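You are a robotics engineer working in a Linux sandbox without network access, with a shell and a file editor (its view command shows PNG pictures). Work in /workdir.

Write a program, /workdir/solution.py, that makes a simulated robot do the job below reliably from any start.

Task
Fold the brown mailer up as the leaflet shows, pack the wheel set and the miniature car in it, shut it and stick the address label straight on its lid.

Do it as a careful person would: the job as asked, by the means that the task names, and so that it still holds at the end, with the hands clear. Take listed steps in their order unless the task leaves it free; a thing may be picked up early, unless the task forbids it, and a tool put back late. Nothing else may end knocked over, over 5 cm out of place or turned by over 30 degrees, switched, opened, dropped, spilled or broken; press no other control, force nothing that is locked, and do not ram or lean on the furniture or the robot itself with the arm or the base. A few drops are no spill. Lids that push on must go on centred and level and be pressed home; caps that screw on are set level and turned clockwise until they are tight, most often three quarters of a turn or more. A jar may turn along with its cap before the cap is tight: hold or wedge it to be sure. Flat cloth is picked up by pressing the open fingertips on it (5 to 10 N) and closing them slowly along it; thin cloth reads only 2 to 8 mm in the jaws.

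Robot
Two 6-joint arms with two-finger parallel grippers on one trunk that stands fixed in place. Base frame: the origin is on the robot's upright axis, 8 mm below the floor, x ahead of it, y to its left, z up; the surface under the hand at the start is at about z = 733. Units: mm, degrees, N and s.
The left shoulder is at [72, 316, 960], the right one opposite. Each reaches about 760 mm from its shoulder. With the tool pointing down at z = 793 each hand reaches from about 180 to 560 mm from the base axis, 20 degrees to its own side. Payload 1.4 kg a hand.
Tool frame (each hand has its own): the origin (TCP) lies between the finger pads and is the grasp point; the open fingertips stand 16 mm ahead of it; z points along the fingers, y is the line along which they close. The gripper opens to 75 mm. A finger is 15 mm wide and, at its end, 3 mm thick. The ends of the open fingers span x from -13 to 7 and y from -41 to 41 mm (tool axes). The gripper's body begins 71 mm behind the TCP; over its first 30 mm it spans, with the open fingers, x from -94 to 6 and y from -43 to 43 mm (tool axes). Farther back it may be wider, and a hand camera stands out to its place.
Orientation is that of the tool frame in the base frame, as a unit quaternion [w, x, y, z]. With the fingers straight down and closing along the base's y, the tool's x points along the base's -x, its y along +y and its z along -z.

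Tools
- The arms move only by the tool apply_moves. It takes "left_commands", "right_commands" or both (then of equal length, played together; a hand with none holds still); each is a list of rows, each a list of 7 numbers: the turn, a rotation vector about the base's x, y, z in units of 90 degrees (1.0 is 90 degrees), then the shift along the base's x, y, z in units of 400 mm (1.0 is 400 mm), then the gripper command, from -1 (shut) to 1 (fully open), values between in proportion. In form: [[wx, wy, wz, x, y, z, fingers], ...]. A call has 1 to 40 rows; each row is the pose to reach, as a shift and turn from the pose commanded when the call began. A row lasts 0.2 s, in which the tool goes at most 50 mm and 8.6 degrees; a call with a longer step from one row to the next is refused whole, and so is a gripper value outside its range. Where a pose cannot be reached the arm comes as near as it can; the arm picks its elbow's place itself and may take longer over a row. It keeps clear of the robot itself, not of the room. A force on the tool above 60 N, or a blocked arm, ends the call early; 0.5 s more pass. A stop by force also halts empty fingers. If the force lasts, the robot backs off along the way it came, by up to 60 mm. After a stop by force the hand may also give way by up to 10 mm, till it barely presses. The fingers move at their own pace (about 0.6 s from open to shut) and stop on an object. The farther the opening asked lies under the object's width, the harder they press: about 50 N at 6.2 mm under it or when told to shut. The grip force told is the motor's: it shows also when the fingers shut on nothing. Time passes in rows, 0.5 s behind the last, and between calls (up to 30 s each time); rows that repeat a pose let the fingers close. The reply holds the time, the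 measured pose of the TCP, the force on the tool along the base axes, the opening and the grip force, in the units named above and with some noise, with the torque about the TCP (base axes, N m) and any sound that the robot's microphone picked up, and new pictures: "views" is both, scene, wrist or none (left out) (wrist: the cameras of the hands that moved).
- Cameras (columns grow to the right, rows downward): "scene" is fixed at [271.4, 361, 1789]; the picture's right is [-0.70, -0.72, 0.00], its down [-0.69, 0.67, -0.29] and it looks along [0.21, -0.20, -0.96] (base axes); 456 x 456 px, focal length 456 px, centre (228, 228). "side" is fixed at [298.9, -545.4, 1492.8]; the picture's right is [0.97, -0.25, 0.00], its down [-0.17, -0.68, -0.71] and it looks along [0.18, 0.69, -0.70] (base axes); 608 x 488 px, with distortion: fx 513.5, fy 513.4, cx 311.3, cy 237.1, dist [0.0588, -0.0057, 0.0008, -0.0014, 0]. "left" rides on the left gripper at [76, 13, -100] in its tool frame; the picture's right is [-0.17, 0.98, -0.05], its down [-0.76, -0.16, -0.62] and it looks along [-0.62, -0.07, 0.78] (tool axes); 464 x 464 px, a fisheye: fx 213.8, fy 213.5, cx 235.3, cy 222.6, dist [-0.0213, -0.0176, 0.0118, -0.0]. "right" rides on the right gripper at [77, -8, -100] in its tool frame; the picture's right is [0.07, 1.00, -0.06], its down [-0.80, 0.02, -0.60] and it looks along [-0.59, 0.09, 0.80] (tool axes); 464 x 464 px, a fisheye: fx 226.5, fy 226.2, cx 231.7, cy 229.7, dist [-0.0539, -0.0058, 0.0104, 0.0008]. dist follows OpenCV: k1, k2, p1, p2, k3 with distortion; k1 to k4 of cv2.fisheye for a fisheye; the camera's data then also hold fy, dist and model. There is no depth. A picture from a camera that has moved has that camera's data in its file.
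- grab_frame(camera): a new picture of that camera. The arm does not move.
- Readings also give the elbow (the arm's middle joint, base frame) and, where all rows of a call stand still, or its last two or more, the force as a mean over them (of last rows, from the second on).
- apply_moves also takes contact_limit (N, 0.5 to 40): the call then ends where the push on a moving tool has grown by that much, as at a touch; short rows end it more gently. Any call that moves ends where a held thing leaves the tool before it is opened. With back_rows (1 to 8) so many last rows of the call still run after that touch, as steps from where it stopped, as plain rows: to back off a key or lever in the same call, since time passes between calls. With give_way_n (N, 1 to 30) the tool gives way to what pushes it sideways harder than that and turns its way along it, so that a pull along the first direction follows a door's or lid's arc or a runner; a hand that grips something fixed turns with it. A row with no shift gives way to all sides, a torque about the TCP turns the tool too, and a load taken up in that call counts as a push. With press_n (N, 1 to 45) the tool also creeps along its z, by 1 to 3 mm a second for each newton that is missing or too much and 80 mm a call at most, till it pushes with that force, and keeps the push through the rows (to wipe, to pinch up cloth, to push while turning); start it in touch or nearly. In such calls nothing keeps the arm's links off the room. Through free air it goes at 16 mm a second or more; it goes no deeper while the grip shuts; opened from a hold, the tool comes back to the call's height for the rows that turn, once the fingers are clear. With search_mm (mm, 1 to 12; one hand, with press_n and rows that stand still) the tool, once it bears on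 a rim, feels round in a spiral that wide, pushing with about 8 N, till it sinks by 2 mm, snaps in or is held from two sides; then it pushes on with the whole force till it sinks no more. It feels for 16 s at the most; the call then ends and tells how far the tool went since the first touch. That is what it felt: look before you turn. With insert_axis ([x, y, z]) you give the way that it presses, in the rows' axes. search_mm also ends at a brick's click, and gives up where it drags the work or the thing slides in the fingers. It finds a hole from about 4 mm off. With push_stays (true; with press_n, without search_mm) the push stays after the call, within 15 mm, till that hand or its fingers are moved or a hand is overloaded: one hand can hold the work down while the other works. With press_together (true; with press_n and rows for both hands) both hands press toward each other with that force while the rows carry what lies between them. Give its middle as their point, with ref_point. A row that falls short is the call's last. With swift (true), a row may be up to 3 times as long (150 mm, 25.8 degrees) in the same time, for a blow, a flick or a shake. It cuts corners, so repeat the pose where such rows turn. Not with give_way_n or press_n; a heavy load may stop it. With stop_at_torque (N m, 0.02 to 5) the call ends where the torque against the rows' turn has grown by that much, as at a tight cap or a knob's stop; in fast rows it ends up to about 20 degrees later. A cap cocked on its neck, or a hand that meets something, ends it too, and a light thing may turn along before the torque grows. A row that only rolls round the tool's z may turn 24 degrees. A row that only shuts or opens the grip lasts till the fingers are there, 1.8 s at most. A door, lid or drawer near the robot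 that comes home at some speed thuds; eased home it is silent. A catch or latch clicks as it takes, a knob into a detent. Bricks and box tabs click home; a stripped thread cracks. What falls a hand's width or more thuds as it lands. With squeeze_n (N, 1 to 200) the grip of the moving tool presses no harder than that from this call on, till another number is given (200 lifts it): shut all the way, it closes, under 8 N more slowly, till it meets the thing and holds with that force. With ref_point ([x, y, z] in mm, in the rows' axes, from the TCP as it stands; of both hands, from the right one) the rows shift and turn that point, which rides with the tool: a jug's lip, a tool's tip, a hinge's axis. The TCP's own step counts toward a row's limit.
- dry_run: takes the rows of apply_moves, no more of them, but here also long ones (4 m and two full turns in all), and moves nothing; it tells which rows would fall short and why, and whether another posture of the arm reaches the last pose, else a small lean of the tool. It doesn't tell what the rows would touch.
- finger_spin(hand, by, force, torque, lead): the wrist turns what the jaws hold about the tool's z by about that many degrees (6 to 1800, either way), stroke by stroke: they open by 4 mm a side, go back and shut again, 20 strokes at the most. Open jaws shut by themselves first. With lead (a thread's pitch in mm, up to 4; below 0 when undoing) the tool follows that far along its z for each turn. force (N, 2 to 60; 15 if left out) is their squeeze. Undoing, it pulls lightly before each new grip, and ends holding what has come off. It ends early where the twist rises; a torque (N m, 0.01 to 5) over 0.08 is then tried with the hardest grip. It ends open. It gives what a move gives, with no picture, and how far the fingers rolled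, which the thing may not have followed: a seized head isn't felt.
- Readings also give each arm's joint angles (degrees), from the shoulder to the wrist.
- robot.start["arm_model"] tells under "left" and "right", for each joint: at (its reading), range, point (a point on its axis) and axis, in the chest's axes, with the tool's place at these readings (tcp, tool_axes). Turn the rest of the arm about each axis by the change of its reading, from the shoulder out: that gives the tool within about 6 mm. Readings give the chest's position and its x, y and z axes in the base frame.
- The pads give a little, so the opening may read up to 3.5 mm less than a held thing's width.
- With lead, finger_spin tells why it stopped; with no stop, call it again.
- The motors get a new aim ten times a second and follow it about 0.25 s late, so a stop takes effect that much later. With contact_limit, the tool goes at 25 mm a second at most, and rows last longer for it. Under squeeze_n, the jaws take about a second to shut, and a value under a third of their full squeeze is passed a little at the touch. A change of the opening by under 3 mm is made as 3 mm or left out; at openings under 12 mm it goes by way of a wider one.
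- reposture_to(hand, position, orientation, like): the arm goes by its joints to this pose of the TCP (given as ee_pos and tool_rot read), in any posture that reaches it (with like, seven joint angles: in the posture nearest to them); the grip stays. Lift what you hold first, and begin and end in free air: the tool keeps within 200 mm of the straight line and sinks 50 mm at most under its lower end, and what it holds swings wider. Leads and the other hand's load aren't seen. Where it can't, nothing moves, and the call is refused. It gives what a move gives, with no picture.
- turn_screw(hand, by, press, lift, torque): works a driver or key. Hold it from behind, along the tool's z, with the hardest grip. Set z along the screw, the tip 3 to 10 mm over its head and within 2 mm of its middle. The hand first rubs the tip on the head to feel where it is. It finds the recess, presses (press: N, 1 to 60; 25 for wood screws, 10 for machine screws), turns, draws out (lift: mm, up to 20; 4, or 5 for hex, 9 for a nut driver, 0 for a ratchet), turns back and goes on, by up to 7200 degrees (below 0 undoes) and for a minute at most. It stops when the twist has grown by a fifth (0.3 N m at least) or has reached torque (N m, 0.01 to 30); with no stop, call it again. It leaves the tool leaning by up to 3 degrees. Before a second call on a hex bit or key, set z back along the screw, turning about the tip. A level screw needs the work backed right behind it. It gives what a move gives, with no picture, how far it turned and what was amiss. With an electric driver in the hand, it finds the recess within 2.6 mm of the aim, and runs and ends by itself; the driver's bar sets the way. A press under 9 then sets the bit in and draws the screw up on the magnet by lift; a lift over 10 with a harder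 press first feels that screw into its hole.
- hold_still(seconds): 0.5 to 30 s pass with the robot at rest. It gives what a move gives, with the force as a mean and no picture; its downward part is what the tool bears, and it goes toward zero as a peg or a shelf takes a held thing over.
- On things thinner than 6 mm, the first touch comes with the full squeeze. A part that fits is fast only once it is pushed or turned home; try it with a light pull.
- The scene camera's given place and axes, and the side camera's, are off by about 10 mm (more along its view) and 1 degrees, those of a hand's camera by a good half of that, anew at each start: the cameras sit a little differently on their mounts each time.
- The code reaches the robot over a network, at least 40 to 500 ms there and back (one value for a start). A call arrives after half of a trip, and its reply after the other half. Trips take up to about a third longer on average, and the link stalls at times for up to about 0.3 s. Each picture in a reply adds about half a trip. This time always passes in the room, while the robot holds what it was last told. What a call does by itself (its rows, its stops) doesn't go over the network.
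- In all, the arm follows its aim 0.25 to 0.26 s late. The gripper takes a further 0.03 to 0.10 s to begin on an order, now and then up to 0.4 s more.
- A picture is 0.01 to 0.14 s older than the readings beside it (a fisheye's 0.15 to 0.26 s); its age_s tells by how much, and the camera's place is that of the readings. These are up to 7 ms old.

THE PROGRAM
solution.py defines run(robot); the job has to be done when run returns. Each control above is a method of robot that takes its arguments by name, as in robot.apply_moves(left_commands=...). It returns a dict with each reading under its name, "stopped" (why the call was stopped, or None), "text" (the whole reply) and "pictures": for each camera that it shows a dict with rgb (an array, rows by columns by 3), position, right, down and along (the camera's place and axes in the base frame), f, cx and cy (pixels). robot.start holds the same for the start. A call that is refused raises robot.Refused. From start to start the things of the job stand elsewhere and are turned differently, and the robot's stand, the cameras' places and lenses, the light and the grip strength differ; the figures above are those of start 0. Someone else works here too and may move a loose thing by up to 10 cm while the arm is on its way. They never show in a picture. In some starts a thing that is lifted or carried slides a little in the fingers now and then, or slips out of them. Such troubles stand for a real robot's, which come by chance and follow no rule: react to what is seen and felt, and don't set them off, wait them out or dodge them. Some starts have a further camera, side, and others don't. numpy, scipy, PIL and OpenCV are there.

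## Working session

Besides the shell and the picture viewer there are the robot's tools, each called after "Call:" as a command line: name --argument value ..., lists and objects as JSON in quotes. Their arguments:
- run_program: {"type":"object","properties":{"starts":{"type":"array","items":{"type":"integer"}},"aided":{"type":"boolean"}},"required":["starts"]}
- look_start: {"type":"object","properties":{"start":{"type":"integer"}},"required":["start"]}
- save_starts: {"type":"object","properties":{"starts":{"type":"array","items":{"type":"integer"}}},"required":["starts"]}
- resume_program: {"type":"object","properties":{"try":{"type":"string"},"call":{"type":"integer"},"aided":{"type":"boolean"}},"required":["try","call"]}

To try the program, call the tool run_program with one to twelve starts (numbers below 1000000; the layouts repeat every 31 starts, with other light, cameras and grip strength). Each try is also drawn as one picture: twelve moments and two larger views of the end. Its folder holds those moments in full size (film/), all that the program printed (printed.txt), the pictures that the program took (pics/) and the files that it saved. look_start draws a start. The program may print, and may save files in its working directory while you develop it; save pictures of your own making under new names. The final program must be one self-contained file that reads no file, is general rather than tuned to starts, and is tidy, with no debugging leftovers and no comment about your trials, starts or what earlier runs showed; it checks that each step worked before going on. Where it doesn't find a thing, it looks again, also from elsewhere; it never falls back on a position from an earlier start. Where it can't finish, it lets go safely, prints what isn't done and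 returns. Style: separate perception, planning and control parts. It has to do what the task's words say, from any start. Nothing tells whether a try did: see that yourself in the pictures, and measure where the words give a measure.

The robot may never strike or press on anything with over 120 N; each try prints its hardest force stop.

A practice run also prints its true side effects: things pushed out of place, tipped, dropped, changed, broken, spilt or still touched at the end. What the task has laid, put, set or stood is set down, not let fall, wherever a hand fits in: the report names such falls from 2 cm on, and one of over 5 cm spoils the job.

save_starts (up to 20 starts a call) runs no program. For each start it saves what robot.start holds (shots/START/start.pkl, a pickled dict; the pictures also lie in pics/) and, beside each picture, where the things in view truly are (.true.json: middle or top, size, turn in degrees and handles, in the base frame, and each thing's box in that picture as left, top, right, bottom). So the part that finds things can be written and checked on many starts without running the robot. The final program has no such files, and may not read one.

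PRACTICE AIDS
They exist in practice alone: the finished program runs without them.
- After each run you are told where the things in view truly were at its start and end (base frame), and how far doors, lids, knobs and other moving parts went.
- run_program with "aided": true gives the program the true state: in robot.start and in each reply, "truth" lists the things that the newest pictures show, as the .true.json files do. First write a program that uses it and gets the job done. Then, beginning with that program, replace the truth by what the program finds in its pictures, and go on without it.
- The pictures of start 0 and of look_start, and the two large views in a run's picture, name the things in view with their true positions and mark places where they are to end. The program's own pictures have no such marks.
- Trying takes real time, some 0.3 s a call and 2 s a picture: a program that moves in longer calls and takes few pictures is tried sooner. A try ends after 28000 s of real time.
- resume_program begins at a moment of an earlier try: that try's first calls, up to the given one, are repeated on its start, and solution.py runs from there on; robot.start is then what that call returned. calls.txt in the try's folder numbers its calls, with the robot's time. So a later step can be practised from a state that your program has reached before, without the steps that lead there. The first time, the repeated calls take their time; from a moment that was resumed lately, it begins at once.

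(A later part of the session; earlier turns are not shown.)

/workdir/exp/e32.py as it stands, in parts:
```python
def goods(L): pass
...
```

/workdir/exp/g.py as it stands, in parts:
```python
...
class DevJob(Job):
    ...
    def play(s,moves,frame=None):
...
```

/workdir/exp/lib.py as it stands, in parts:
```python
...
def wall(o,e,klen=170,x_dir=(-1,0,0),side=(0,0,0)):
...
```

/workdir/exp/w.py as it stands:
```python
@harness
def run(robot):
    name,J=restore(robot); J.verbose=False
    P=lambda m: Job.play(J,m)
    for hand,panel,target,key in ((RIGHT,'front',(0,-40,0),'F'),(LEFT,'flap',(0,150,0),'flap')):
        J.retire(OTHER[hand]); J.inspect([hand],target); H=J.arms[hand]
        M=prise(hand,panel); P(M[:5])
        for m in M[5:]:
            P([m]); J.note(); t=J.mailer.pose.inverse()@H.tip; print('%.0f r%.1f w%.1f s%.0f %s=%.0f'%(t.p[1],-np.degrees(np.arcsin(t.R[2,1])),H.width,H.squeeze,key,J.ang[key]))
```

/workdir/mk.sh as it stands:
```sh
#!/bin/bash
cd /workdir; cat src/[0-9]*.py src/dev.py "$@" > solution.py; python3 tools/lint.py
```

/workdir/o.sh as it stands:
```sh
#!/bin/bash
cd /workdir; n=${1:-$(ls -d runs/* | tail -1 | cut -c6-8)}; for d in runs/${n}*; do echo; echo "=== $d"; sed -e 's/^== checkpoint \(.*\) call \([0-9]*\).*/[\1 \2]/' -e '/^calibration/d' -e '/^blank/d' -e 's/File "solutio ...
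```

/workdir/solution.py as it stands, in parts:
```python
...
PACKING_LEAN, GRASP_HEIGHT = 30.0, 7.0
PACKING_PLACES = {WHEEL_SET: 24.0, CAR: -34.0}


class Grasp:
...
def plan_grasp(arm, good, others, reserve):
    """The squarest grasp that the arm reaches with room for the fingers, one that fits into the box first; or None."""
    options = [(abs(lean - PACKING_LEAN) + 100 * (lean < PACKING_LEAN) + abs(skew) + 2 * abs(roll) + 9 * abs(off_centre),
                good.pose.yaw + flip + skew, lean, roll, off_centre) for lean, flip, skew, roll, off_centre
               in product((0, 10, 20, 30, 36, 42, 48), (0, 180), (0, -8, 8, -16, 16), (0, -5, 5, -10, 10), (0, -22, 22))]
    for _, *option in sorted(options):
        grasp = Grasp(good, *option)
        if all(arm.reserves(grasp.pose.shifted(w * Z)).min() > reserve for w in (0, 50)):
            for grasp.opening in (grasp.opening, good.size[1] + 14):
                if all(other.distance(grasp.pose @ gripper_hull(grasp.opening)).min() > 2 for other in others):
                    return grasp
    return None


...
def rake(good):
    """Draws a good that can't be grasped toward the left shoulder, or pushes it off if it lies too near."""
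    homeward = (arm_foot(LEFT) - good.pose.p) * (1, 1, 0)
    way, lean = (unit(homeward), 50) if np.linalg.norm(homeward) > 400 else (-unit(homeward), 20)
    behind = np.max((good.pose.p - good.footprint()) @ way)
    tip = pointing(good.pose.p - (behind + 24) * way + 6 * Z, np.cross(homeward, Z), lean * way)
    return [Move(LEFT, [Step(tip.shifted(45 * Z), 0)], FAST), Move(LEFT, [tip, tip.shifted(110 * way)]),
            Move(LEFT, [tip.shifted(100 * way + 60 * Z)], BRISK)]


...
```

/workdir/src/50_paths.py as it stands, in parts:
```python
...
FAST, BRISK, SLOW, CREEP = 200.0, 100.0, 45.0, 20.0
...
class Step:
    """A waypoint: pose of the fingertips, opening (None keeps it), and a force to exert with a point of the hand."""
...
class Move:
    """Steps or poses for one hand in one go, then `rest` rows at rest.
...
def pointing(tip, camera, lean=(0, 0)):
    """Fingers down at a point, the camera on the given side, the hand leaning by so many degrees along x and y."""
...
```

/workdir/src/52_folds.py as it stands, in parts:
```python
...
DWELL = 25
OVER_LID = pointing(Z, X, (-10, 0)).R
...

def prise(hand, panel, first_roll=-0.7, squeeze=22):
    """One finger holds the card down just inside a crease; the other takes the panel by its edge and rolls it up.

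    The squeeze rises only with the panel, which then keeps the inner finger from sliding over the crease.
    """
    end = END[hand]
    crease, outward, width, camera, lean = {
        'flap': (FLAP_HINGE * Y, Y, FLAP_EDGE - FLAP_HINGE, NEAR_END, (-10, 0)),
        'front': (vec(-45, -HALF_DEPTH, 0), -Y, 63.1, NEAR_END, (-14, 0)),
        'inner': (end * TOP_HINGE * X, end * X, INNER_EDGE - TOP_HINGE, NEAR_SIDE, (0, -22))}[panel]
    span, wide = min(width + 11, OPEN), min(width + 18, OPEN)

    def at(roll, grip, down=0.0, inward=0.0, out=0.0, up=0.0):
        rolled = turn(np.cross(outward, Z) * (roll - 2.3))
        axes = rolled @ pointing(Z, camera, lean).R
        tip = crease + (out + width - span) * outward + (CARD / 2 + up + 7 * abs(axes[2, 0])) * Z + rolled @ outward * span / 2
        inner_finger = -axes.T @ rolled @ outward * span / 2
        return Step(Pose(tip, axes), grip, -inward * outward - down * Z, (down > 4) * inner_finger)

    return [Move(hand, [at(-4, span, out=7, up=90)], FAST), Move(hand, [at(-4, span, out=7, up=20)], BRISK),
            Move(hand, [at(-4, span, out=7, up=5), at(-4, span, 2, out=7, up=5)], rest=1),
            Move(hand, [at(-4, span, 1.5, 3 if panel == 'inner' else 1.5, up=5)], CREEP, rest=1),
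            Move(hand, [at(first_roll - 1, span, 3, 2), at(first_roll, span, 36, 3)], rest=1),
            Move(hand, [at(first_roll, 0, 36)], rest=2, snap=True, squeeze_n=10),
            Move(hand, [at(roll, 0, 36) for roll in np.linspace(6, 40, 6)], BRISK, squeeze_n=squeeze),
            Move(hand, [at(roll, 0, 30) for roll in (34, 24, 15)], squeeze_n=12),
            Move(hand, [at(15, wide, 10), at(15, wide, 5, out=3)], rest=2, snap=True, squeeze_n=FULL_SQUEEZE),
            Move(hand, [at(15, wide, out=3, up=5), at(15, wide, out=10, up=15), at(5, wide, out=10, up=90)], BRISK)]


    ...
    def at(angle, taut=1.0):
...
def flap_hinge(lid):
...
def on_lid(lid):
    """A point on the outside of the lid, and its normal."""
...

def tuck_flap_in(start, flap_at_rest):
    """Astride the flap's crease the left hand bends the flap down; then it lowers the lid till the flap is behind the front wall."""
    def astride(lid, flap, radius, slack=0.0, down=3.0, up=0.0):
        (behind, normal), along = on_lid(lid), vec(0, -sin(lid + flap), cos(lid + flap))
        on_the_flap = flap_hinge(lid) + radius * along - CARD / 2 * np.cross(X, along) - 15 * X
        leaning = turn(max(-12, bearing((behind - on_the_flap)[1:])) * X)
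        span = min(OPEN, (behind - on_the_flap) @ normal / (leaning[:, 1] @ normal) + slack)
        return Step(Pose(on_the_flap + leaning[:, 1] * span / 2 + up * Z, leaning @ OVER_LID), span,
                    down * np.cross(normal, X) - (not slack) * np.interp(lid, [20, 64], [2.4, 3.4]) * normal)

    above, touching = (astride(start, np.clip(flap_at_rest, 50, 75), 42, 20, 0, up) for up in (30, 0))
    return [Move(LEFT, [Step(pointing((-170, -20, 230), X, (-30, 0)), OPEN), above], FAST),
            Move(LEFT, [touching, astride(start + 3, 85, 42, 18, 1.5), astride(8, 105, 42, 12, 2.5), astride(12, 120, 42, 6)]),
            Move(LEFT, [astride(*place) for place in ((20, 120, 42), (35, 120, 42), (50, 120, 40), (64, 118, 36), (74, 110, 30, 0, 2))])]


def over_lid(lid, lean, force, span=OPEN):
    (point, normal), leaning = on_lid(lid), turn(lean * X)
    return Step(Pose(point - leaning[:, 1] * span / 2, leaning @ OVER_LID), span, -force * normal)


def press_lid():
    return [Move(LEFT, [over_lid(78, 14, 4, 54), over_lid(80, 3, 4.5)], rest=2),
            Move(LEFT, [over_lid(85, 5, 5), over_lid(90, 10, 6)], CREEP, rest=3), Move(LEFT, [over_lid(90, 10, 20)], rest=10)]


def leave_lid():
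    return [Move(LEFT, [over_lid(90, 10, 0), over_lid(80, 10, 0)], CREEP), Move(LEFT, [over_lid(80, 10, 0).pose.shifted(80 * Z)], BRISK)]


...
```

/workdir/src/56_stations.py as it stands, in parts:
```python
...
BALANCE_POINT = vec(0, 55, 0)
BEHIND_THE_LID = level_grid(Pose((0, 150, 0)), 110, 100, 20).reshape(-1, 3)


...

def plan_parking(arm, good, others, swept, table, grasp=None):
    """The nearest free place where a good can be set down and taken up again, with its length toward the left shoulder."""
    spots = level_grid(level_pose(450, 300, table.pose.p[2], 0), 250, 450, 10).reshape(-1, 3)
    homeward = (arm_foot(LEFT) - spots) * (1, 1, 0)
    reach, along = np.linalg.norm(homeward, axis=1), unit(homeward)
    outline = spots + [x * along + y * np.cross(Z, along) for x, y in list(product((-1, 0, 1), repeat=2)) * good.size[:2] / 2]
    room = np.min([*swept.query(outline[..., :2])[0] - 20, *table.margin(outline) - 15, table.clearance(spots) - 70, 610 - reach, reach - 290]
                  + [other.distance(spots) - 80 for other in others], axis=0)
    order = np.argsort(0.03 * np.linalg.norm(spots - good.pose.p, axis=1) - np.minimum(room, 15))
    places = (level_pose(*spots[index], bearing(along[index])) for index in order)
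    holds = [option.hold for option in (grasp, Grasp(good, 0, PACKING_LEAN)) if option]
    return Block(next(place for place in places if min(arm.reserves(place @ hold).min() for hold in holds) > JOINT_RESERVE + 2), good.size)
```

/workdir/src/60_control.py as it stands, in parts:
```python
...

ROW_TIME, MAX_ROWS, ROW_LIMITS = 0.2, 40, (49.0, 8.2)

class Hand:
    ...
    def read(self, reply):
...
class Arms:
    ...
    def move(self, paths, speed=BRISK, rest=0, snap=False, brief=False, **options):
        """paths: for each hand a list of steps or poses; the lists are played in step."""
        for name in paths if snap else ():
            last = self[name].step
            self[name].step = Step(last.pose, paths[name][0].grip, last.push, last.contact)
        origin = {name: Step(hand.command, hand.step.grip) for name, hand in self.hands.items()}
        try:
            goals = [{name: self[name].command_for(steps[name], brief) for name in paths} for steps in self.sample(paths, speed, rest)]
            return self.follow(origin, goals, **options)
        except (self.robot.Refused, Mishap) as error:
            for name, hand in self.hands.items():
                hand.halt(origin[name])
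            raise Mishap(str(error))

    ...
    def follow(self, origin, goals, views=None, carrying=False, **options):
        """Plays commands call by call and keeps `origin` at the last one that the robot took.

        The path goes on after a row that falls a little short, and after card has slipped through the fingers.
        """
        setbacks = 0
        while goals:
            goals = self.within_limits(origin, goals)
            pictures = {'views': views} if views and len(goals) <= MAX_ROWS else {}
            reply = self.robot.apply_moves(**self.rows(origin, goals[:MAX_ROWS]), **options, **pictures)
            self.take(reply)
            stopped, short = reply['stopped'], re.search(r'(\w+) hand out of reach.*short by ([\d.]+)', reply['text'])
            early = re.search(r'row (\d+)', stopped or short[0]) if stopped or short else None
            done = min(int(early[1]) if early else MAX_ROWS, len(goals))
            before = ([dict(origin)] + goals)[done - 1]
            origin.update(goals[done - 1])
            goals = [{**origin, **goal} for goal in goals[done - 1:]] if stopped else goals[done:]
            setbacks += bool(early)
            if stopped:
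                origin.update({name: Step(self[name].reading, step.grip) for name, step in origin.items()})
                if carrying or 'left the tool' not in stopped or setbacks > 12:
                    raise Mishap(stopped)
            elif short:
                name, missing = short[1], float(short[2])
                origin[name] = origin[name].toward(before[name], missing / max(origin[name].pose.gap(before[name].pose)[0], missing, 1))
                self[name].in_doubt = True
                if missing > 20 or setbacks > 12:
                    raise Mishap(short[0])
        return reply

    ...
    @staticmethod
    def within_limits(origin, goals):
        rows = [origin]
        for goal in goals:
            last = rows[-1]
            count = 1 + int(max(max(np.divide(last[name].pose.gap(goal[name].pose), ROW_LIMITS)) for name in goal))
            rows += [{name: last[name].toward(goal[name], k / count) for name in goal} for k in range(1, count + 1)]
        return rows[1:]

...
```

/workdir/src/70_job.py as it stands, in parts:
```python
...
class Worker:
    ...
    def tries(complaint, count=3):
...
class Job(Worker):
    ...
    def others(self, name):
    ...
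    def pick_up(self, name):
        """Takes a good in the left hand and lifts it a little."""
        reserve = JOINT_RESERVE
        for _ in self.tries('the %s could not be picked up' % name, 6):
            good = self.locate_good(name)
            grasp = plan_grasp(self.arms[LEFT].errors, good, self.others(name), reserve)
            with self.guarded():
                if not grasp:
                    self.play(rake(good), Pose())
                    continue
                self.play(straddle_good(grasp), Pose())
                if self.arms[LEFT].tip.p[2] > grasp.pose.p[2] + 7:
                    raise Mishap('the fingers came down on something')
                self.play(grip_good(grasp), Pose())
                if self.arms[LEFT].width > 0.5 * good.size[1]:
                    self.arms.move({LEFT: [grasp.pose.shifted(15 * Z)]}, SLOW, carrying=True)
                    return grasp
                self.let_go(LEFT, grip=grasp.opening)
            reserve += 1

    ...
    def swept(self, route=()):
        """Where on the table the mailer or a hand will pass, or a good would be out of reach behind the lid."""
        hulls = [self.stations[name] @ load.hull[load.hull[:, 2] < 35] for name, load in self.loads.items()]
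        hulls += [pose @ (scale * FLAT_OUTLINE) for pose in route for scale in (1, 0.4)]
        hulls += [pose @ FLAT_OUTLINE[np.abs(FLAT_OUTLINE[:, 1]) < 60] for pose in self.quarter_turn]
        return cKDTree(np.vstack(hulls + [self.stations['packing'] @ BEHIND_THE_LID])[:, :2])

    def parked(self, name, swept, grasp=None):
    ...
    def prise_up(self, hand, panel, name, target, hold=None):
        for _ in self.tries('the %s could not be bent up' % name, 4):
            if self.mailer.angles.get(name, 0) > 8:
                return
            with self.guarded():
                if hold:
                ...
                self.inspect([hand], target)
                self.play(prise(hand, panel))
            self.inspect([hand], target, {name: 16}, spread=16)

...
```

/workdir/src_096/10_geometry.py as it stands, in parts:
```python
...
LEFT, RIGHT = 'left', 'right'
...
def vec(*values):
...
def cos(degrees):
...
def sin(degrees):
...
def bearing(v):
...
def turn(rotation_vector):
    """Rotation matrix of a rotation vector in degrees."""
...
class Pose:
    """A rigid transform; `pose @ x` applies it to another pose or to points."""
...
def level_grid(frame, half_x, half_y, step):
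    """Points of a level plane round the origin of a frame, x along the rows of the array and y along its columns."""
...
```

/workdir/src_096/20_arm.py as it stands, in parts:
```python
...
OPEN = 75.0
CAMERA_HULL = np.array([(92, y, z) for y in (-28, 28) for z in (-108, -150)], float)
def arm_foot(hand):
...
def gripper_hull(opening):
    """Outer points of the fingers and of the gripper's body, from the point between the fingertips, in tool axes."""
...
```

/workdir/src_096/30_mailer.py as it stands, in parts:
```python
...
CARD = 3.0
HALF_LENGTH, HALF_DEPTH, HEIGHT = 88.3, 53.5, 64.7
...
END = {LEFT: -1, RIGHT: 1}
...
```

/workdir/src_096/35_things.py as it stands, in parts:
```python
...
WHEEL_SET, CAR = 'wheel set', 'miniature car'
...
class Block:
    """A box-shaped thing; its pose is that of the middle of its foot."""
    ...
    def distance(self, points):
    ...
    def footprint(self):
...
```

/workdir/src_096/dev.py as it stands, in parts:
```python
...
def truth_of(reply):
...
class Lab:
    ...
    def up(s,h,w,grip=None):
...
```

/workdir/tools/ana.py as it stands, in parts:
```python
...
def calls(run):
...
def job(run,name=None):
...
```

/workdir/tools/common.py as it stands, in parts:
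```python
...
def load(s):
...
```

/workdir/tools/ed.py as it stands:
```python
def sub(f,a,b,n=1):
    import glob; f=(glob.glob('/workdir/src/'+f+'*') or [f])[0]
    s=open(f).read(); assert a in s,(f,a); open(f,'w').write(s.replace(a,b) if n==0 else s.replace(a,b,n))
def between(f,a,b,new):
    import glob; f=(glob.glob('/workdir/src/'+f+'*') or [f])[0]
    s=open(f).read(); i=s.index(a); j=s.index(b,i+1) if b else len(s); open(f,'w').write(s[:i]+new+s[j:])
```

```bash
cd /workdir && cat > /tmp/e8.py <<'EOF'
exec(open('/workdir/tools/ed.py').read())
between('52_','def prise(','    end = END[hand]\n    crease','''def prise(hand, panel, attempt=0):
    """One finger holds the card down just inside a crease; the other takes the panel by its edge and rolls it up.

    The roll is swift, since the edge creeps off the fingertip.
    """
    first_roll, squeeze = ((0, 18), (-1.2, 23), (1, 12))[attempt % 3]
''')
between('52_','            Move(hand, [at(roll, 0, 36) for','            Move(hand, [at(15, wide, 10)','''            Move(hand, [at(roll, 0, 36) for roll in np.linspace(4, 44, 8)], BRISK, swift=True, squeeze_n=squeeze),
            Move(hand, [at(roll, 0, 30) for roll in (34, 24, 15)], squeeze_n=10),
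''')
sub('70_','''        for _ in self.tries('the %s could not be bent up' % name, 4):''','''        for attempt in self.tries('the %s could not be bent up' % name, 7):''')
sub('70_','self.play(prise(hand, panel))','self.play(prise(hand, panel, attempt))')
sub('60_','''            return self.follow(origin, goals, **options)''','''            return self.follow(origin, goals[::-2][::-1] if 'swift' in options else goals, **options)''')
sub('60_','goals = self.within_limits(origin, goals)',"goals = self.within_limits(origin, goals, ROW_LIMITS * (3 if 'swift' in options else 1))")
sub('60_','def within_limits(origin, goals):','def within_limits(origin, goals, limits):')
sub('60_','goal[name].pose), ROW_LIMITS))','goal[name].pose), limits))')
sub('60_','0.2, 40, (49.0, 8.2)','0.2, 40, vec(49, 8.2)')
EOF
python3 /tmp/e8.py; ./mk.sh exp/g.py exp/w.py
```

```text
(no output)
```

Call:
resume_program --try "100_start91" --call 67 --aided true

```text
start 91: the program ran to its end; ended at 294 s after 24 calls; force stops 0; side effects: none; picture: runs/105_start91/film.png
truly, at the start (base frame, mm): brown mailer middle [428.0, 20.0, 720.0], turned 118.0 degrees; wheel set middle [550.0, 220.0, 727.0], turned -86.0 degrees; brown mailer inside top [424.0, 18.0, 722.0], turned 118.0 degrees; miniature car middle [306.0, 269.0, 729.0], turned 83.0 degrees; address label middle [289.0, -434.0, 794.0], turned -103.0 degrees; brown mailer left lid wing middle [326.0, -147.0, 720.0], turned to 0.0 degrees (shut 90.0, open 0.0); brown mailer lid middle [279.0, -59.0, 720.0], turned to -0.0 degrees (shut 90.0, open 0.0); brown mailer back wall middle [353.0, -20.0, 720.0], turned to -0.0 degrees (shut 90.0, open 0.0); brown mailer left back ear middle [405.0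, -115.0, 720.0], turned to 0.0 degrees (shut 90.0, open 0.0); brown mailer tuck flap middle [209.0, -96.0, 720.0], turned to -0.0 degrees (shut 90.0, open 0.0); brown mailer right lid wing middle [232.0, 29.0, 720.0], turned to 0.0 degrees (shut 90.0, open 0.0); brown mailer left outer wall middle [484.0, -86.0, 720.0], turned to -0.0 degrees (shut 90.0, open 0.0); brown mailer right back ear middle [303.0, 77.0, 720.0], turned to 0.0 degrees (shut 90.0, open 0.0); brown mailer left wall top middle [501.0, -116.0, 720.0], turned to 0.0 degrees (shut 90.0, open 0.0); brown mailer left inner wall middle [517.0, -147.0, 720.0], turned to 0.0 degrees (shut 90.0, open 0.0); brown mailer right wall top middle [355.0, 157.0, 720.0], turned to 0.0 degrees (shut 90.0, open 0.0)
truly, at the end (base frame, mm): brown mailer middle [404.0, 11.0, 720.0], turned 1.0 degrees; wheel set middle [575.0, 219.0, 727.0], turned -60.0 degrees; brown mailer inside top [404.0, 15.0, 722.0], turned 1.0 degrees; miniature car middle [608.0, 337.0, 729.0], turned -175.0 degrees; address label middle [289.0, -434.0, 794.0], turned -103.0 degrees; brown mailer tuck flap middle [400.0, 258.0, 727.0], turned to 14.2 degrees (shut 90.0, open 0.0); brown mailer lid middle [401.0, 179.0, 721.0], turned to -0.7 degrees (shut 90.0, open 0.0); brown mailer left lid wing middle [301.0, 177.0, 721.0], turned to 0.1 degrees (shut 90.0, open 0.0); brown mailer right lid wing middle [501.0, 181.0, 721.0], turned to 0.1 degrees (shut 90.0, open 0.0); brown mailer back wall middle [402.0, 96.0, 721.0], turned to -0.0 degrees (shut 90.0, open 0.0); brown mailer left back ear middle [294.0, 92.0, 721.0], turned to 0.0 degrees (shut 90.0, open 0.0); brown mailer right back ear middle [511.0, 96.0, 721.0], turned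 to 0.1 degrees (shut 90.0, open 0.0); label feeder middle [331.0, -444.0, 756.0], turned -103.0 degrees; brown mailer left outer wall middle [284.0, 9.0, 720.0], turned to 0.0 degrees (shut 90.0, open 0.0); brown mailer right outer wall middle [524.0, 13.0, 720.0], turned to 0.1 degrees (shut 90.0, open 0.0); brown mailer left wall top middle [249.0, 8.0, 720.0], turned to 0.1 degrees (shut 90.0, open 0.0)
truly, parts that move: brown mailer left lid wing turns from 90 (shut) to 0 (open) degrees: 0 at the start, 0 to 0.1 on the way, 0.1 at the end; brown mailer lid turns from 90 (shut) to 0 (open) degrees: -0 at the start, -1.2 to -0 on the way, -0.7 at the end; brown mailer back wall turns from 90 (shut) to 0 (open) degrees: -0 at the start, -0 to -0 on the way, -0 at the end; brown mailer left back ear turns from 90 (shut) to 0 (open) degrees: 0 at the start, 0 to 0 on the way, 0 at the end; brown mailer tuck flap turns from 90 (shut) to 0 (open) degrees: -0 at the start, -0 to 44.2 on the way, 14.2 at the end; brown mailer right lid wing turns from 90 (shut) to 0 (open) degrees: 0 at the start, 0 to 0.1 on the way, 0.1 at the end; brown mailer left outer wall turns from 90 (shut) to 0 (open) degrees: -0 at the start, -0 to -0 on the way, 0 at the end; brown mailer right back ear turns from 90 (shut) to 0 (open) degrees: 0 at the start, 0 to 0.1 on the way, 0.1 at the end
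```

```bash
cd /workdir && ./o.sh
```

```text
=== runs/105_start91
resumed slide_blank 100_start91 0.20
-80 r-1.2 w72.5 s11 F=0
-66 r40.2 w56.2 s0 F=3
-54 r8.4 w11.3 s0 F=3
-85 r13.4 w74.9 s0 F=3
-90 r2.8 w74.9 s0 F=3
245 r1.7 w66.3 s12 flap=0
238 r-41.2 w55.0 s1 flap=44
248 r-14.6 w51.9 s11 flap=17
255 r-14.9 w73.3 s0 flap=12
253 r-3.0 w73.7 s0 flap=14
```

```bash
cd /workdir && cat > /tmp/e9.py <<'EOF'
exec(open('/workdir/tools/ed.py').read())
sub('52_','The roll is swift, since the edge creeps off the fingertip.','The roll is brisk, since the edge creeps off the fingertip; the squeeze that suits depends on the friction.')
sub('52_','((0, 18), (-1.2, 23), (1, 12))','((-0.3, 20), (-1, 28), (0.5, 11))')
between('52_','            Move(hand, [at(first_roll - 1','            Move(hand, [at(roll, 0, 30) for roll in (34','''            Move(hand, [at(first_roll - 1, span, 3, 2), at(first_roll, span, 42, 3)], rest=1),
            Move(hand, [at(first_roll, 0, 42)], rest=2, snap=True, squeeze_n=10),
            Move(hand, [at(roll, 0, 42) for roll in np.linspace(5.8, 40, 6)], BRISK, squeeze_n=squeeze),
''')
sub('60_','''goals[::-2][::-1] if 'swift' in options else goals, **options)''','''goals, **options)''')
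sub('60_',"goals = self.within_limits(origin, goals, ROW_LIMITS * (3 if 'swift' in options else 1))",'goals = self.within_limits(origin, goals)')
sub('60_','def within_limits(origin, goals, limits):','def within_limits(origin, goals):')
sub('60_','goal[name].pose), limits))','goal[name].pose), ROW_LIMITS))')
EOF
python3 /tmp/e9.py; cat src/20_arm.py | sed -n 1,140p; cat tools/plan.py; cat tools/ana.py
```

```text
# =====================================================================================================
# Models: the arms
# =====================================================================================================

SHOULDER_OFFSET, UPPER_ARM, FOREARM, FOREARM_OFFSET, WRIST = 20.0, 264.1, 245.0, 59.9, 73.8
WRIST_TO_TCP = vec(44.0, 0, 166.5)
TCP_TO_TIP = vec(0, 0, 16.0)
JOINT_RANGE = np.array([[-148, 173], [-88, 118], [2, 175], [-88, 88], [2, 178], [-118, 118]], float)
STRETCHED_ELBOW, JOINT_RESERVE = 28.0, 4.0
JOINT_STIFFNESS = np.radians([78, 75, 78, 11, 10.5, 10])
LASTING_STRENGTH, BRIEF_STRENGTH = vec(15, 15, 15, 5.6, 5.4, 5), vec(18, 18, 18, 5.6, 5.4, 5)
LASTING_LEAD = 175.0
JOINT_GIVE = vec(0.07, 0.06, 0.06, 0.33, 0.33, 0.33)
JOINT_FRICTION = vec(0.12, 0.22, 0.25, 0.21, 0.2, 0.15)
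BODY = ((vec(0, 0, 838), vec(152, 447, 29)), (vec(0, 0, 1006), vec(105, 270, 50)))
OPEN = 75.0
CAMERA_HULL = np.array([(92, y, z) for y in (-28, 28) for z in (-108, -150)], float)


def arm_foot(hand):
    return vec(60, 300 * SIDE[hand], 960)


def arm_chain(hand, q):
    """Pose of the TCP, and a point and the axis of each joint, at the joint angles q."""
    s = SIDE[hand]
    r1 = turn(-s * q[0] * Z)
    r2, r3, r4 = (r1 @ turn(pitch * Y) for pitch in np.cumsum(q[1:4]))
    r5 = r4 @ turn(-s * (q[4] - 90) * X)
    r6 = r5 @ turn(-s * q[5] * Z)
    points = np.cumsum([arm_foot(hand), r1[:, 0] * SHOULDER_OFFSET, r2[:, 2] * UPPER_ARM,
                        r3 @ (-FOREARM_OFFSET, 0, FOREARM), r4[:, 2] * WRIST, np.zeros(3)], axis=0)
    axes = np.array([-s * Z, r1[:, 1], r1[:, 1], r1[:, 1], -s * r4[:, 0], -s * r5[:, 2]])
    return Pose(points[4] + r6 @ WRIST_TO_TCP, r6), points, axes


def arm_joints(hand, p, R):
    """Joint angles for a pose of the TCP, or for arrays of poses; an elbow angle under its range means too far."""
    s = SIDE[hand]
    x, y, z = np.moveaxis(p - R @ WRIST_TO_TCP - arm_foot(hand), -1, 0)
    yaw = np.arctan2(y, x)
    aside = np.cos(yaw)[..., None] * R[..., 1, :] - np.sin(yaw)[..., None] * R[..., 0, :]
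    pitch = np.arctan2(np.cos(yaw) * R[..., 0, 2] + np.sin(yaw) * R[..., 1, 2], R[..., 2, 2]) % (2 * np.pi)
    out = np.hypot(x, y) - SHOULDER_OFFSET - WRIST * np.sin(pitch)
    up = z - WRIST * np.cos(pitch)
    fore = np.hypot(FOREARM, FOREARM_OFFSET)
    stretch = (out ** 2 + up ** 2 - UPPER_ARM ** 2 - fore ** 2) / (2 * UPPER_ARM * fore)
    bend = np.arccos(np.clip(stretch, -1, 1))
    shoulder = np.arctan2(out, up) - np.arctan2(fore * np.sin(bend), UPPER_ARM + fore * np.cos(bend))
    elbow = bend + np.arctan2(FOREARM_OFFSET, FOREARM) - np.maximum(stretch - 1, 0)
    return np.degrees(np.stack([-s * yaw, shoulder, elbow, pitch - shoulder - elbow,
                                np.pi / 2 + s * np.arcsin(np.clip(aside[..., 2], -1, 1)),
                                -s * np.arctan2(aside[..., 0], aside[..., 1])], axis=-1))


def reserves(hand, p, R, offsets=0.0):
    """Degrees that are left to each joint limit at a pose of the TCP; last, the gap to the robot's body in units of 3 mm."""
    q = arm_joints(hand, p, R) - offsets
    yaw, pitch, wrist = -SIDE[hand] * q[..., 0], q[..., 1:4].sum(axis=-1), p - R @ WRIST_TO_TCP
    forearm = wrist - WRIST * np.stack([sin(pitch) * cos(yaw), sin(pitch) * sin(yaw), cos(pitch)], axis=-1)
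    balls = ((forearm, 56), (wrist, 39), (p + R @ vec(-44, 0, -74), 70), (p + R @ vec(84, 0, -137), 20))
    gap = np.min([box_distance(centre - middle, half) - radius for centre, radius in balls for middle, half in BODY], axis=0)
    return np.concatenate([q - JOINT_RANGE[:, 0], JOINT_RANGE[:, 1] - q, q[..., 2:3] - STRETCHED_ELBOW, gap[..., None] / 3], axis=-1)


def gripper_hull(opening):
    """Outer points of the fingers and of the gripper's body, from the point between the fingertips, in tool axes."""
    half = opening / 2
    corners = [(7, half + 2.4, 0), (-7, half + 2.4, 0), (-26, half + 7, 20), (7, half + 13, 40), (-46, half + 13, 40),
               (-70, half + 15, 55), (7, 32, 70), (-100, 30, 65), (7, 62, 78), (-44, 66, 75), (-95, 62, 78), (7, 62, 102),
               (-18, 62, 90), (-44, 62, 102), (-70, 62, 90), (-95, 62, 102), (-12, 32, 200), (-76, 32, 200)]
    return np.array([(x, side * y, -back) for x, y, back in corners for side in (-1, 1)], float)


def gravity_torques(hand, q):
    """Rough torque of the arm's own weight at each joint, N m."""
    tcp, points, axes = arm_chain(hand, q)
    centres = np.vstack([(points[1:4] + points[2:5]) / 2, points[4] + 20 * tcp.R[:, 2], points[4] + 85 * tcp.R[:, 2]])
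    weights = vec(1.3, 1.0, 0.45, 0.4, 0.55) * 9.81e-3
    carried = np.arange(1, 6)[None, :] >= np.arange(6)[:, None]
    levers = ((centres[None] - points[:, None]) * (carried * weights)[..., None]).sum(axis=1)
    return levers[:, 0] * axes[:, 1] - levers[:, 1] * axes[:, 0]


def push_torques(hand, q, point, force):
    """Torque of each joint, N m, for a force on a point of the tool."""
    _, points, axes = arm_chain(hand, q)
    return np.cross(axes, point - points) @ force / 1000


class ArmErrors:
    """How an arm and its camera truly stand, against what its motors read."""

    OFFSET, SAG, PLAY, FOOT, LEAN, EYE = (slice(a, b) for a, b in ((0, 6), (6, 12), (12, 18), (18, 21), (21, 23), (23, 29)))
    TYPICAL = np.r_[np.zeros(6), 0, 0.05, 0.05, 0.25, 0.1, 0, 0.13, 0.0, 0.0, 0.05, 0.07, 0.09,
                    np.zeros(4), -0.5, np.zeros(6)]
    SPREAD = np.r_[0.7, 0.7, 0.7, 2.5, 2.5, 2.5, 1e-3, 0.04, 0.06, 0.3, 0.4, 1e-3, np.full(6, 0.06),
                   5, 4, 3, 0.25, 0.3, 3.5, 3.5, 8, 0.35, 0.35, 0.35]

    def __init__(self, hand, values=None):
        self.hand = hand
        self.values = self.TYPICAL.copy() if values is None else values
        lean = turn(np.r_[self.values[self.LEAN], 0])
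        self.foot = Pose(arm_foot(hand) - lean @ arm_foot(hand) + self.values[self.FOOT], lean)
        self.eye = Pose(self.values[self.EYE][:3], turn(self.values[self.EYE][3:]))

    def joint_errors(self, load, heading):
        return self.values[self.OFFSET] + self.values[self.SAG] * load - self.values[self.PLAY] * heading

    def true_tcp(self, q, heading, load=None):
        """True pose of the TCP at read joint angles; heading is the way each joint last moved."""
        load = gravity_torques(self.hand, q) if load is None else load
        return self.foot @ arm_chain(self.hand, q + self.joint_errors(load, heading))[0]

    def true_joints(self, tip):
        tcp = self.foot.inverse() @ tip @ Pose(-TCP_TO_TIP)
        return arm_joints(self.hand, tcp.p, tcp.R)

    def reserves(self, tip):
        tcp = self.foot.inverse() @ tip @ Pose(-TCP_TO_TIP)
        return reserves(self.hand, tcp.p, tcp.R, self.values[self.OFFSET])

    def within_reach(self, tip):
        """The pose itself, or turned about the fingertips as little as the joints and the body ask for."""
        if self.reserves(tip).min() >= JOINT_RESERVE:
            return tip

        def misfit(lean):
            return np.r_[lean, 8 * np.minimum(self.reserves(Pose(tip.p, turn(lean) @ tip.R)) - JOINT_RESERVE, 0)]

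        outward = np.cross(unit((tip.p - arm_foot(self.hand)) * (1, 1, 0)), Z)
        first = next((lean for lean in range(2, 70, 4)
                      if self.true_joints(Pose(tip.p, turn(lean * outward) @ tip.R))[2] > STRETCHED_ELBOW), 0)
        leaning = Pose(tip.p, turn(least_squares(misfit, first * outward, max_nfev=15).x) @ tip.R)
        if self.reserves(leaning)[:-1].min() < 1:
            raise Mishap('the %s hand cannot reach %s' % (self.hand, tip.p.round()))
        return leaning
exec(open('/workdir/tools/ana.py').read())
Ls=pickle.load(open('/workdir/layouts.pkl','rb'))
for s,t in {16:(307,434,727,-9),0:(178,550,735,12),7:(221,576,720,12),4:(224,448,719,0),26:(205,596,717,14),13:(280,560,731,9),1:(130,600,725,13),15:(230,620,725,10),23:(215,540,725,-1),18:(290,520,725,2),19:(215,450,725,-2)}.items(): Ls[s]['t']=t
old=Pinch.__init__
def ini(s,*a): old(s,*a); s.a=a
Pinch.__init__=ini
def setup(s):
    L=Ls[s]; goods={n:Block(level_pose(*g[0]),g[1]) for n,g in L['goods'].items()}; T=level_pose(*L['t']); T.p[2]=L['b'][2]
    T=T@Pose((0,max(0,*[(T.inverse()@g.pose.p)[1]+70 for g in goods.values()]),0))
    return level_pose(*L['b']),Table(T,465,Block(level_pose(*L['f']),FEEDER_SIZE)),goods
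for s in map(int,sys.argv[1:]):
    b,tb,goods=setup(s); t=time.time(); pin=plan_pinch(ArmErrors(RIGHT),tb.feeder.pose@Pose(LABEL_ON_FEEDER),[level_pose(x, y, b.p[2], yaw) @ LABEL_PLACE for x, y, yaw in ((430, 80, FACING), (460, 140, FACING + 10))]); loads=workloads(pin); S=plan_stations(loads,tb); t1=time.time()
    K=plan_strokes(b,S['long walls'],tb); tips=[(h,c.step(h,p,0).pose) for c,r in K for p in r for h in HANDS]
    print(s,pin.a,*['%.0f'%(loads[n].cost(p,tb)) for n,p in S.items()],'|',[(len(k[1]),int(max(abs(n[1]) for n in k[0].nooks.values()))) for k in K],'room %.0f'%min([tb.clearance(p@FLAT_OUTLINE).min() for k in K for p in k[1]]),
      'res %.0f mar %.0f clr %.0f'%(min(ArmErrors(h).reserves(p).min() for h,p in tips),min(tb.margin(p.p) for h,p in tips),min(tb.clearance(p@np.vstack([gripper_hull(0),CAMERA_HULL])).min() for h,p in tips)),'%.0fs'%(time.time()-t1))
import glob,sys
for _f in sorted(glob.glob('/workdir/src/[0-9]*.py'))+['/workdir/src/dev.py','/workdir/exp/g.py']: exec(compile(open(_f).read(),_f,'exec'))
sys.path.insert(0,'/workdir/tools')
from mont import mont
def rundir(run): return f'/workdir/runs/{run}' if os.path.isdir(f'/workdir/runs/{run}') else sorted(glob.glob(f'/workdir/runs/{run}*'))[-1]
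def calls(run):
    f=open(rundir(run)+'/calls.pkl','rb'); o=[]
    while True:
        try: o.append(pickle.load(f))
        except EOFError: return o
def job(run,name=None):
    out=[]
    for f in glob.glob(rundir(run)+'/ck_*.pkl'):
        u=_U(open(f,'rb')); u.robot=None; out.append(u.load())
    out.sort(key=lambda x:x[1]); return [o for o in out if name in (None,o[0])][-1][2]
def revive(p):
    p.rgb=p.rgb.astype(np.float32); logs=np.log(cv2.GaussianBlur(p.rgb,(0,0),0.9)+4); p.tint,p.light=logs[...,:2]-logs[...,1:],logs.mean(axis=2)
    p.clear=p.field_of_view(getattr(p,'opening',0)); return p
def pic(J,reply,hand):
    H=J.arms[hand]; H.read(reply); H.torque=np.zeros(6); return Picture(reply['pictures'][hand],H)
```

```bash
cd /workdir && cat src/35_things.py && cat > /tmp/a.py <<'EOF'
exec(open('/workdir/tools/ana.py').read())
for st in ('survey','slide_blank'):
    J=job('100_start91',st); print(st,{n:(g.pose.p.round(),round(g.pose.yaw),g.size.round()) for n,g in J.goods.items()})
    sw=J.swept([J.mailer.pose]); print([ (sw.query(g.footprint()[:,:2])[0].min().round(), J.parked(n,sw).pose.p.round()) for n,g in J.goods.items()])
C=calls('100_start91'); last={}
for n,(name,kw,r) in enumerate(C[:70]):
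    T,_=truth_of(r)
    for k in (WHEEL_SET,CAR):
        if k in T:
            v=(T[k]['centre'],T[k]['yaw'])
            if v!=last.get(k): print(n,k[:5],v,end='; '); last[k]=v
Ls=pickle.load(open('/workdir/layouts.pkl','rb'))
print()
for s in range(31): print(s,*['%d,%d'%tuple(g[0][:2]) for g in Ls[s]['goods'].values()],end=' | ')
EOF
python3 /tmp/a.py; sed -n 60,129p src/46_site.py
```

```text
# =====================================================================================================
# Models: the other things on the table
# =====================================================================================================

WHEEL_SET, CAR = 'wheel set', 'miniature car'
FEEDER_SIZE, LABEL_SIZE, LABEL_ON_FEEDER = vec(120, 118, 75), vec(54, 80), vec(0, -43, 75)
GOODS_HEIGHT, USUAL_TABLE_HEIGHT = 19.0, 727.0


class Block:
    """A box-shaped thing; its pose is that of the middle of its foot."""

    def __init__(self, pose, size):
        self.pose, self.size = pose, np.array(size, float)

    def distance(self, points):
        return box_distance(self.pose.inverse() @ points, self.size * (0.5, 0.5, 1))

    def footprint(self):
        return level_grid(self.pose, *self.size[:2] / 2, self.size[1] / 4).reshape(-1, 3)


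class Table:
    """The free part of the table; its origin lies at the near left corner, with x toward the leaflet."""

    def __init__(self, pose, depth, feeder):
        self.pose, self.depth, self.feeder = pose, depth, feeder

    def margin(self, points):
        """How far points lie inside the near and the left edge."""
        local = self.pose.inverse() @ points
        return np.minimum(local[..., 0], -local[..., 1])

    def clearance(self, points):
        """How far points are from the feeder and the leaflet; the label, which comes off at a touch, counts as larger than it is."""
        label = box_distance(self.feeder.pose.inverse() @ points - LABEL_ON_FEEDER, (*LABEL_SIZE / 2, 0)) - 8
        return np.min([label, self.feeder.distance(points), self.depth - (self.pose.inverse() @ points)[..., 0]], axis=0)
survey {'wheel set': (array([536., 227., 722.]), 95, array([79., 61., 19.])), 'miniature car': (array([296., 273., 722.]), 83, array([71., 27., 19.]))}
[(np.float64(0.0), array([580., 300., 722.])), (np.float64(8.0), array([600., 350., 722.]))]
slide_blank {'wheel set': (array([535., 229., 721.]), 95, array([79., 61., 19.])), 'miniature car': (array([598., 352., 721.]), 4, array([78., 29., 19.]))}
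[(np.float64(2.0), array([610., 240., 721.])), (np.float64(99.0), array([600., 350., 721.]))]
0 wheel ([550.0, 220.0, 727.0], -86.0); 0 minia ([306.0, 269.0, 729.0], 83.0); 25 minia ([302.0, 269.0, 729.0], 85.0); 26 minia ([302.0, 268.0, 743.0], 85.0); 27 minia ([610.0, 337.0, 756.0], -176.0); 28 minia ([609.0, 336.0, 731.0], -176.0); 29 minia ([608.0, 337.0, 729.0], -175.0); 40 wheel ([567.0, 218.0, 727.0], -70.0); 41 wheel ([575.0, 219.0, 727.0], -60.0); 
0 459,433 298,484 | 1 241,414 379,397 | 2 490,399 362,407 | 3 537,382 674,226 | 4 380,141 541,326 | 5 570,194 314,295 | 6 430,364 316,298 | 7 420,431 621,386 | 8 705,207 430,376 | 9 565,249 377,277 | 10 470,171 594,277 | 11 396,145 509,190 | 12 583,152 521,295 | 13 706,406 394,456 | 14 547,334 265,401 | 15 589,448 354,407 | 16 421,283 472,126 | 17 468,274 522,161 | 18 647,199 641,394 | 19 377,192 277,224 | 20 522,263 461,190 | 21 403,402 516,338 | 22 363,303 436,453 | 23 435,450 356,327 | 24 526,185 409,296 | 25 595,215 470,261 | 26 420,551 322,513 | 27 541,217 354,259 | 28 367,301 494,321 | 29 550,220 306,269 | 30 486,219 733,166 | 
    def template_at(yaw):
        frame = level_pose(0, 0, 0, yaw)
        label = rectangle(frame @ Pose(LABEL_ON_FEEDER), LABEL_SIZE, 112, step)
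        return (1 - label) * (2 * rectangle(frame, FEEDER_SIZE, 112, step) - rectangle(frame, FEEDER_SIZE + 20, 112, step)) - 2 * label

    score, cell, yaw = best_match(dark, template_at, range(-165, -14, 3))
    return Block(level_pose(*grid[cell][:2], near[2], yaw), FEEDER_SIZE), score / np.abs(template_at(yaw)).sum()


def fit_label(picture, pose):
    """The label's pose near a guess and in the same plane, and the share of its outline that shows."""
    corners = np.array([(x, y, 0) for x, y in ((-1, -1), (1, -1), (1, 1), (-1, 1))]) * (*LABEL_SIZE / 2, 0)
    _, outline, tangents = trace(corners)
    paper = cv2.morphologyEx(cv2.GaussianBlur(picture.rgb[..., 2], (0, 0), 0.7), cv2.MORPH_CLOSE, np.ones((5, 5)))

    def across(trial, gap):
        return picture.at(paper, trial @ (outline + gap * np.cross(tangents, Z) * vec(-1, 1)[:, None, None]))

    changes = [vec(6 * x, 6 * y, 0, 0, 0, 6 * yaw) for x, y, yaw in product((-1, 0, 1), repeat=3)]
    for scale in np.repeat((1, 0.5, 0.25, 0.12, 0.06), 2):
        pose = max((nudged(pose, scale * change) for change in changes), key=lambda trial: np.sum((1, -1) @ across(trial, 1 + 6 * scale)))
    inside, outside = across(pose, 2.5)
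    return pose, np.mean(outside < 0.7 * inside)


def find_good(name, picture, palette, table, near, radius):
    """The blue wheel set or the red car, if this picture shows it whole within a radius of a point; else None."""
    step = 1.5
    grid = level_grid(level_pose(near[0], near[1], near[2] + 0.7 * GOODS_HEIGHT, 0), radius, radius, step)
    seen = (picture.at(picture.clear, grid) > 0.99) & (table.margin(grid) > -25) & (table.feeder.distance(grid) > 30)
    tint = picture.at(picture.tint - palette.table, grid)
    bare = seen & (np.abs(tint).max(axis=2) < 0.14)
    colour = seen * good_colour(name, tint - (np.median(tint[bare], axis=0) if bare.any() else 0), palette)
    inner = cv2.erode(seen.astype(np.uint8), np.ones((5, 5)), borderValue=0)
    for level in (0.5, 0.8, 1.1, 1.4):
        found = [(np.percentile(colour[good.distance(grid) < 0], 75), good) for good in good_sized_patches(colour > level, inner, grid, near[2])]
        strength, good = max(found, key=lambda entry: entry[0], default=(0, None))
        if strength > level + 0.3:
            return good
    return None


def good_sized_patches(mask, inner, grid, table_height):
    """Blocks for the patches of a top view that have about a good's size and lie wholly in its inner part."""
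    mask = cv2.morphologyEx(cv2.medianBlur(mask.astype(np.uint8), 3), cv2.MORPH_CLOSE, np.ones((9, 9)))
    for outline in cv2.findContours(cv2.medianBlur(mask, 5), cv2.RETR_EXTERNAL, cv2.CHAIN_APPROX_NONE)[0]:
        columns, rows = outline[:, 0].T
        middle, (length, width), yaw = cv2.minAreaRect(grid[rows, columns, :2].astype(np.float32))
        if length < width:
            length, width, yaw = width, length, yaw + 90
        if 50 < length < 110 and 16 < width < 75 and inner[rows, columns].all():
            yield Block(level_pose(*middle, table_height, yaw), (length, width, GOODS_HEIGHT))


def find_inside(name, picture, palette, mailer):
    """Where along the box a good's colour shows over its floor, or None."""
    step = 2.0
    grid = level_grid(Pose(GOODS_HEIGHT * Z), HALF_LENGTH - 8, HALF_DEPTH, step)
    colour = good_colour(name, picture.at(picture.tint - palette.table, mailer.pose @ grid), palette)
    shown = grid[colour * picture.at(picture.clear, mailer.pose @ grid) > 0.8]
    return shown[:, 0].mean() if len(shown) * step ** 2 > 300 else None


def good_colour(name, tint, palette):
    """How strongly tints, given against the table's, show a good's colour: one is typical, a half is its outline."""
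    red, yellow = np.moveaxis(tint, 2, 0)
    if name == WHEEL_SET:
        return np.minimum(-red / 0.12, -(red + yellow) / 0.46)
    return (red - (palette.card - palette.table)[0]) / 0.5
```

```bash
cd /workdir && cat > /tmp/e10.py <<'EOF'
exec(open('/workdir/tools/ed.py').read())
sub('56_','BEHIND_THE_LID = level_grid(Pose((0, 150, 0)), 110, 100, 20).reshape(-1, 3)\n','')
sub('56_','def plan_parking','''def behind_the_lid(box):
    """Places that the left arm can't get to past the upright lid."""
    lid = box @ np.linspace((-205, HALF_DEPTH, 0), (125, HALF_DEPTH, 0), 30)
    return np.vstack([lid + share * (lid - arm_foot(LEFT)) * (1, 1, 0) for share in np.linspace(0, 1, 35)])


def plan_parking''')
sub('70_',"[self.stations['packing'] @ BEHIND_THE_LID]","[behind_the_lid(self.stations['packing'])]")
sub('70_','''            grasp = plan_grasp(self.arms[LEFT].errors, good, self.others(name), reserve)''','''            box = [Block(self.mailer.pose @ part.pose, part.size) for part in OPEN_BOX if 'back' in self.mailer.angles]
            grasp = plan_grasp(self.arms[LEFT].errors, good, self.others(name) + box, reserve)''')
sub('54_','''CAR: -34.0}
''','''CAR: -34.0}
OPEN_BOX = Block(Pose(), (190, 120, 70)), Block(Pose(HALF_DEPTH * Y), (260, 60, 230))
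''')
sub('54_','''                if all(other.distance(grasp.pose @ gripper_hull(grasp.opening)).min() > 2 for other in others):''','''                hull = grasp.pose @ np.vstack([gripper_hull(grasp.opening), CAMERA_HULL])
                if all(other.distance(hull).min() > 2 for other in others):''')
sub('54_','np.cross(homeward, Z), lean * way)','np.cross(Z, homeward), lean * way)')
between('52_','def tuck_flap_in','def over_lid','''def tuck_flap_in(start, flap_at_rest):
    """Astride the flap's crease the left hand lowers the lid, bending the flap only briefly as far as it takes to pass the front wall."""
    def astride(lid, flap, radius, slack=0.0, down=2.8, up=0.0):
        (behind, normal), along = on_lid(lid), vec(0, -sin(lid + flap), cos(lid + flap))
        on_the_flap = flap_hinge(lid) + radius * along - CARD / 2 * np.cross(X, along) - 15 * X
        leaning = turn(max(-12, bearing((behind - on_the_flap)[1:])) * X)
        span = min(OPEN, (behind - on_the_flap) @ normal / (leaning[:, 1] @ normal) + slack)
        return Step(Pose(on_the_flap + leaning[:, 1] * span / 2 + up * Z, leaning @ OVER_LID), span,
                    down * np.cross(normal, X) - np.interp(lid, [12, 22, 64], [0, 2.4, 4]) * normal)

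    above, touching = (astride(start, np.clip(flap_at_rest, 50, 75), 42, 20, 0, up) for up in (30, 0))
    return [Move(LEFT, [Step(pointing((-170, -20, 230), X, (-30, 0)), OPEN), above], FAST),
            Move(LEFT, [touching, astride(start + 3, 85, 42, 18, 1.5), astride(8, 100, 42, 10, 2.3), astride(22, 104, 42, 0, 2.5)]),
            Move(LEFT, [astride(*place) for place in ((33, 114, 42), (48, 117, 41), (64, 114, 37), (74, 106, 31, 3, 2))], BRISK)]


''')
between('52_','def press_lid','def leave_lid','''def press_lid():
    return [Move(LEFT, [over_lid(78, 14, 5.5, 58), over_lid(80, 3, 6.5)], rest=2),
            Move(LEFT, [over_lid(85, 5, 7), over_lid(90, 10, 8)], CREEP, rest=3), Move(LEFT, [over_lid(90, 10, 20)], rest=DWELL)]


''')
EOF
python3 /tmp/e10.py; cat > /tmp/a.py <<'EOF'
exec(open('/workdir/tools/ana.py').read())
for m in tuck_flap_in(0,63)[1:]:
    for s in m.steps: print(s.pose.p.round(),'%.0f'%s.grip,'lean %.0f'%np.degrees(np.arcsin(s.pose.R[2,1])),s.push.round(1))
EOF
python3 /tmp/a.py; cat > exp/w.py <<'EOF'
LAST='shut'
VERBOSE='shut'.split()
EOF
./mk.sh exp/g.py exp/w.py
```

```text
[-15.  46. 183.] 59 lean 12 [ 0.  0. -0.]
[-15.  37. 165.] 63 lean 12 [ 0.   0.1 -1.5]
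[-15.  26. 150.] 56 lean 12 [ 0.   0.3 -2.3]
[-15.   5. 132.] 51 lean 12 [ 0.  -1.3 -3.2]
[-15.  -2. 116.] 50 lean 3 [ 0.  -0.8 -3.9]
[-15. -12. 100.] 48 lean -12 [ 0.  -0.2 -4.4]
[-15. -20.  82.] 48 lean -23 [ 0.   0.8 -4.8]
[-15. -24.  73.] 52 lean -24 [ 0.   0.8 -4.4]
```

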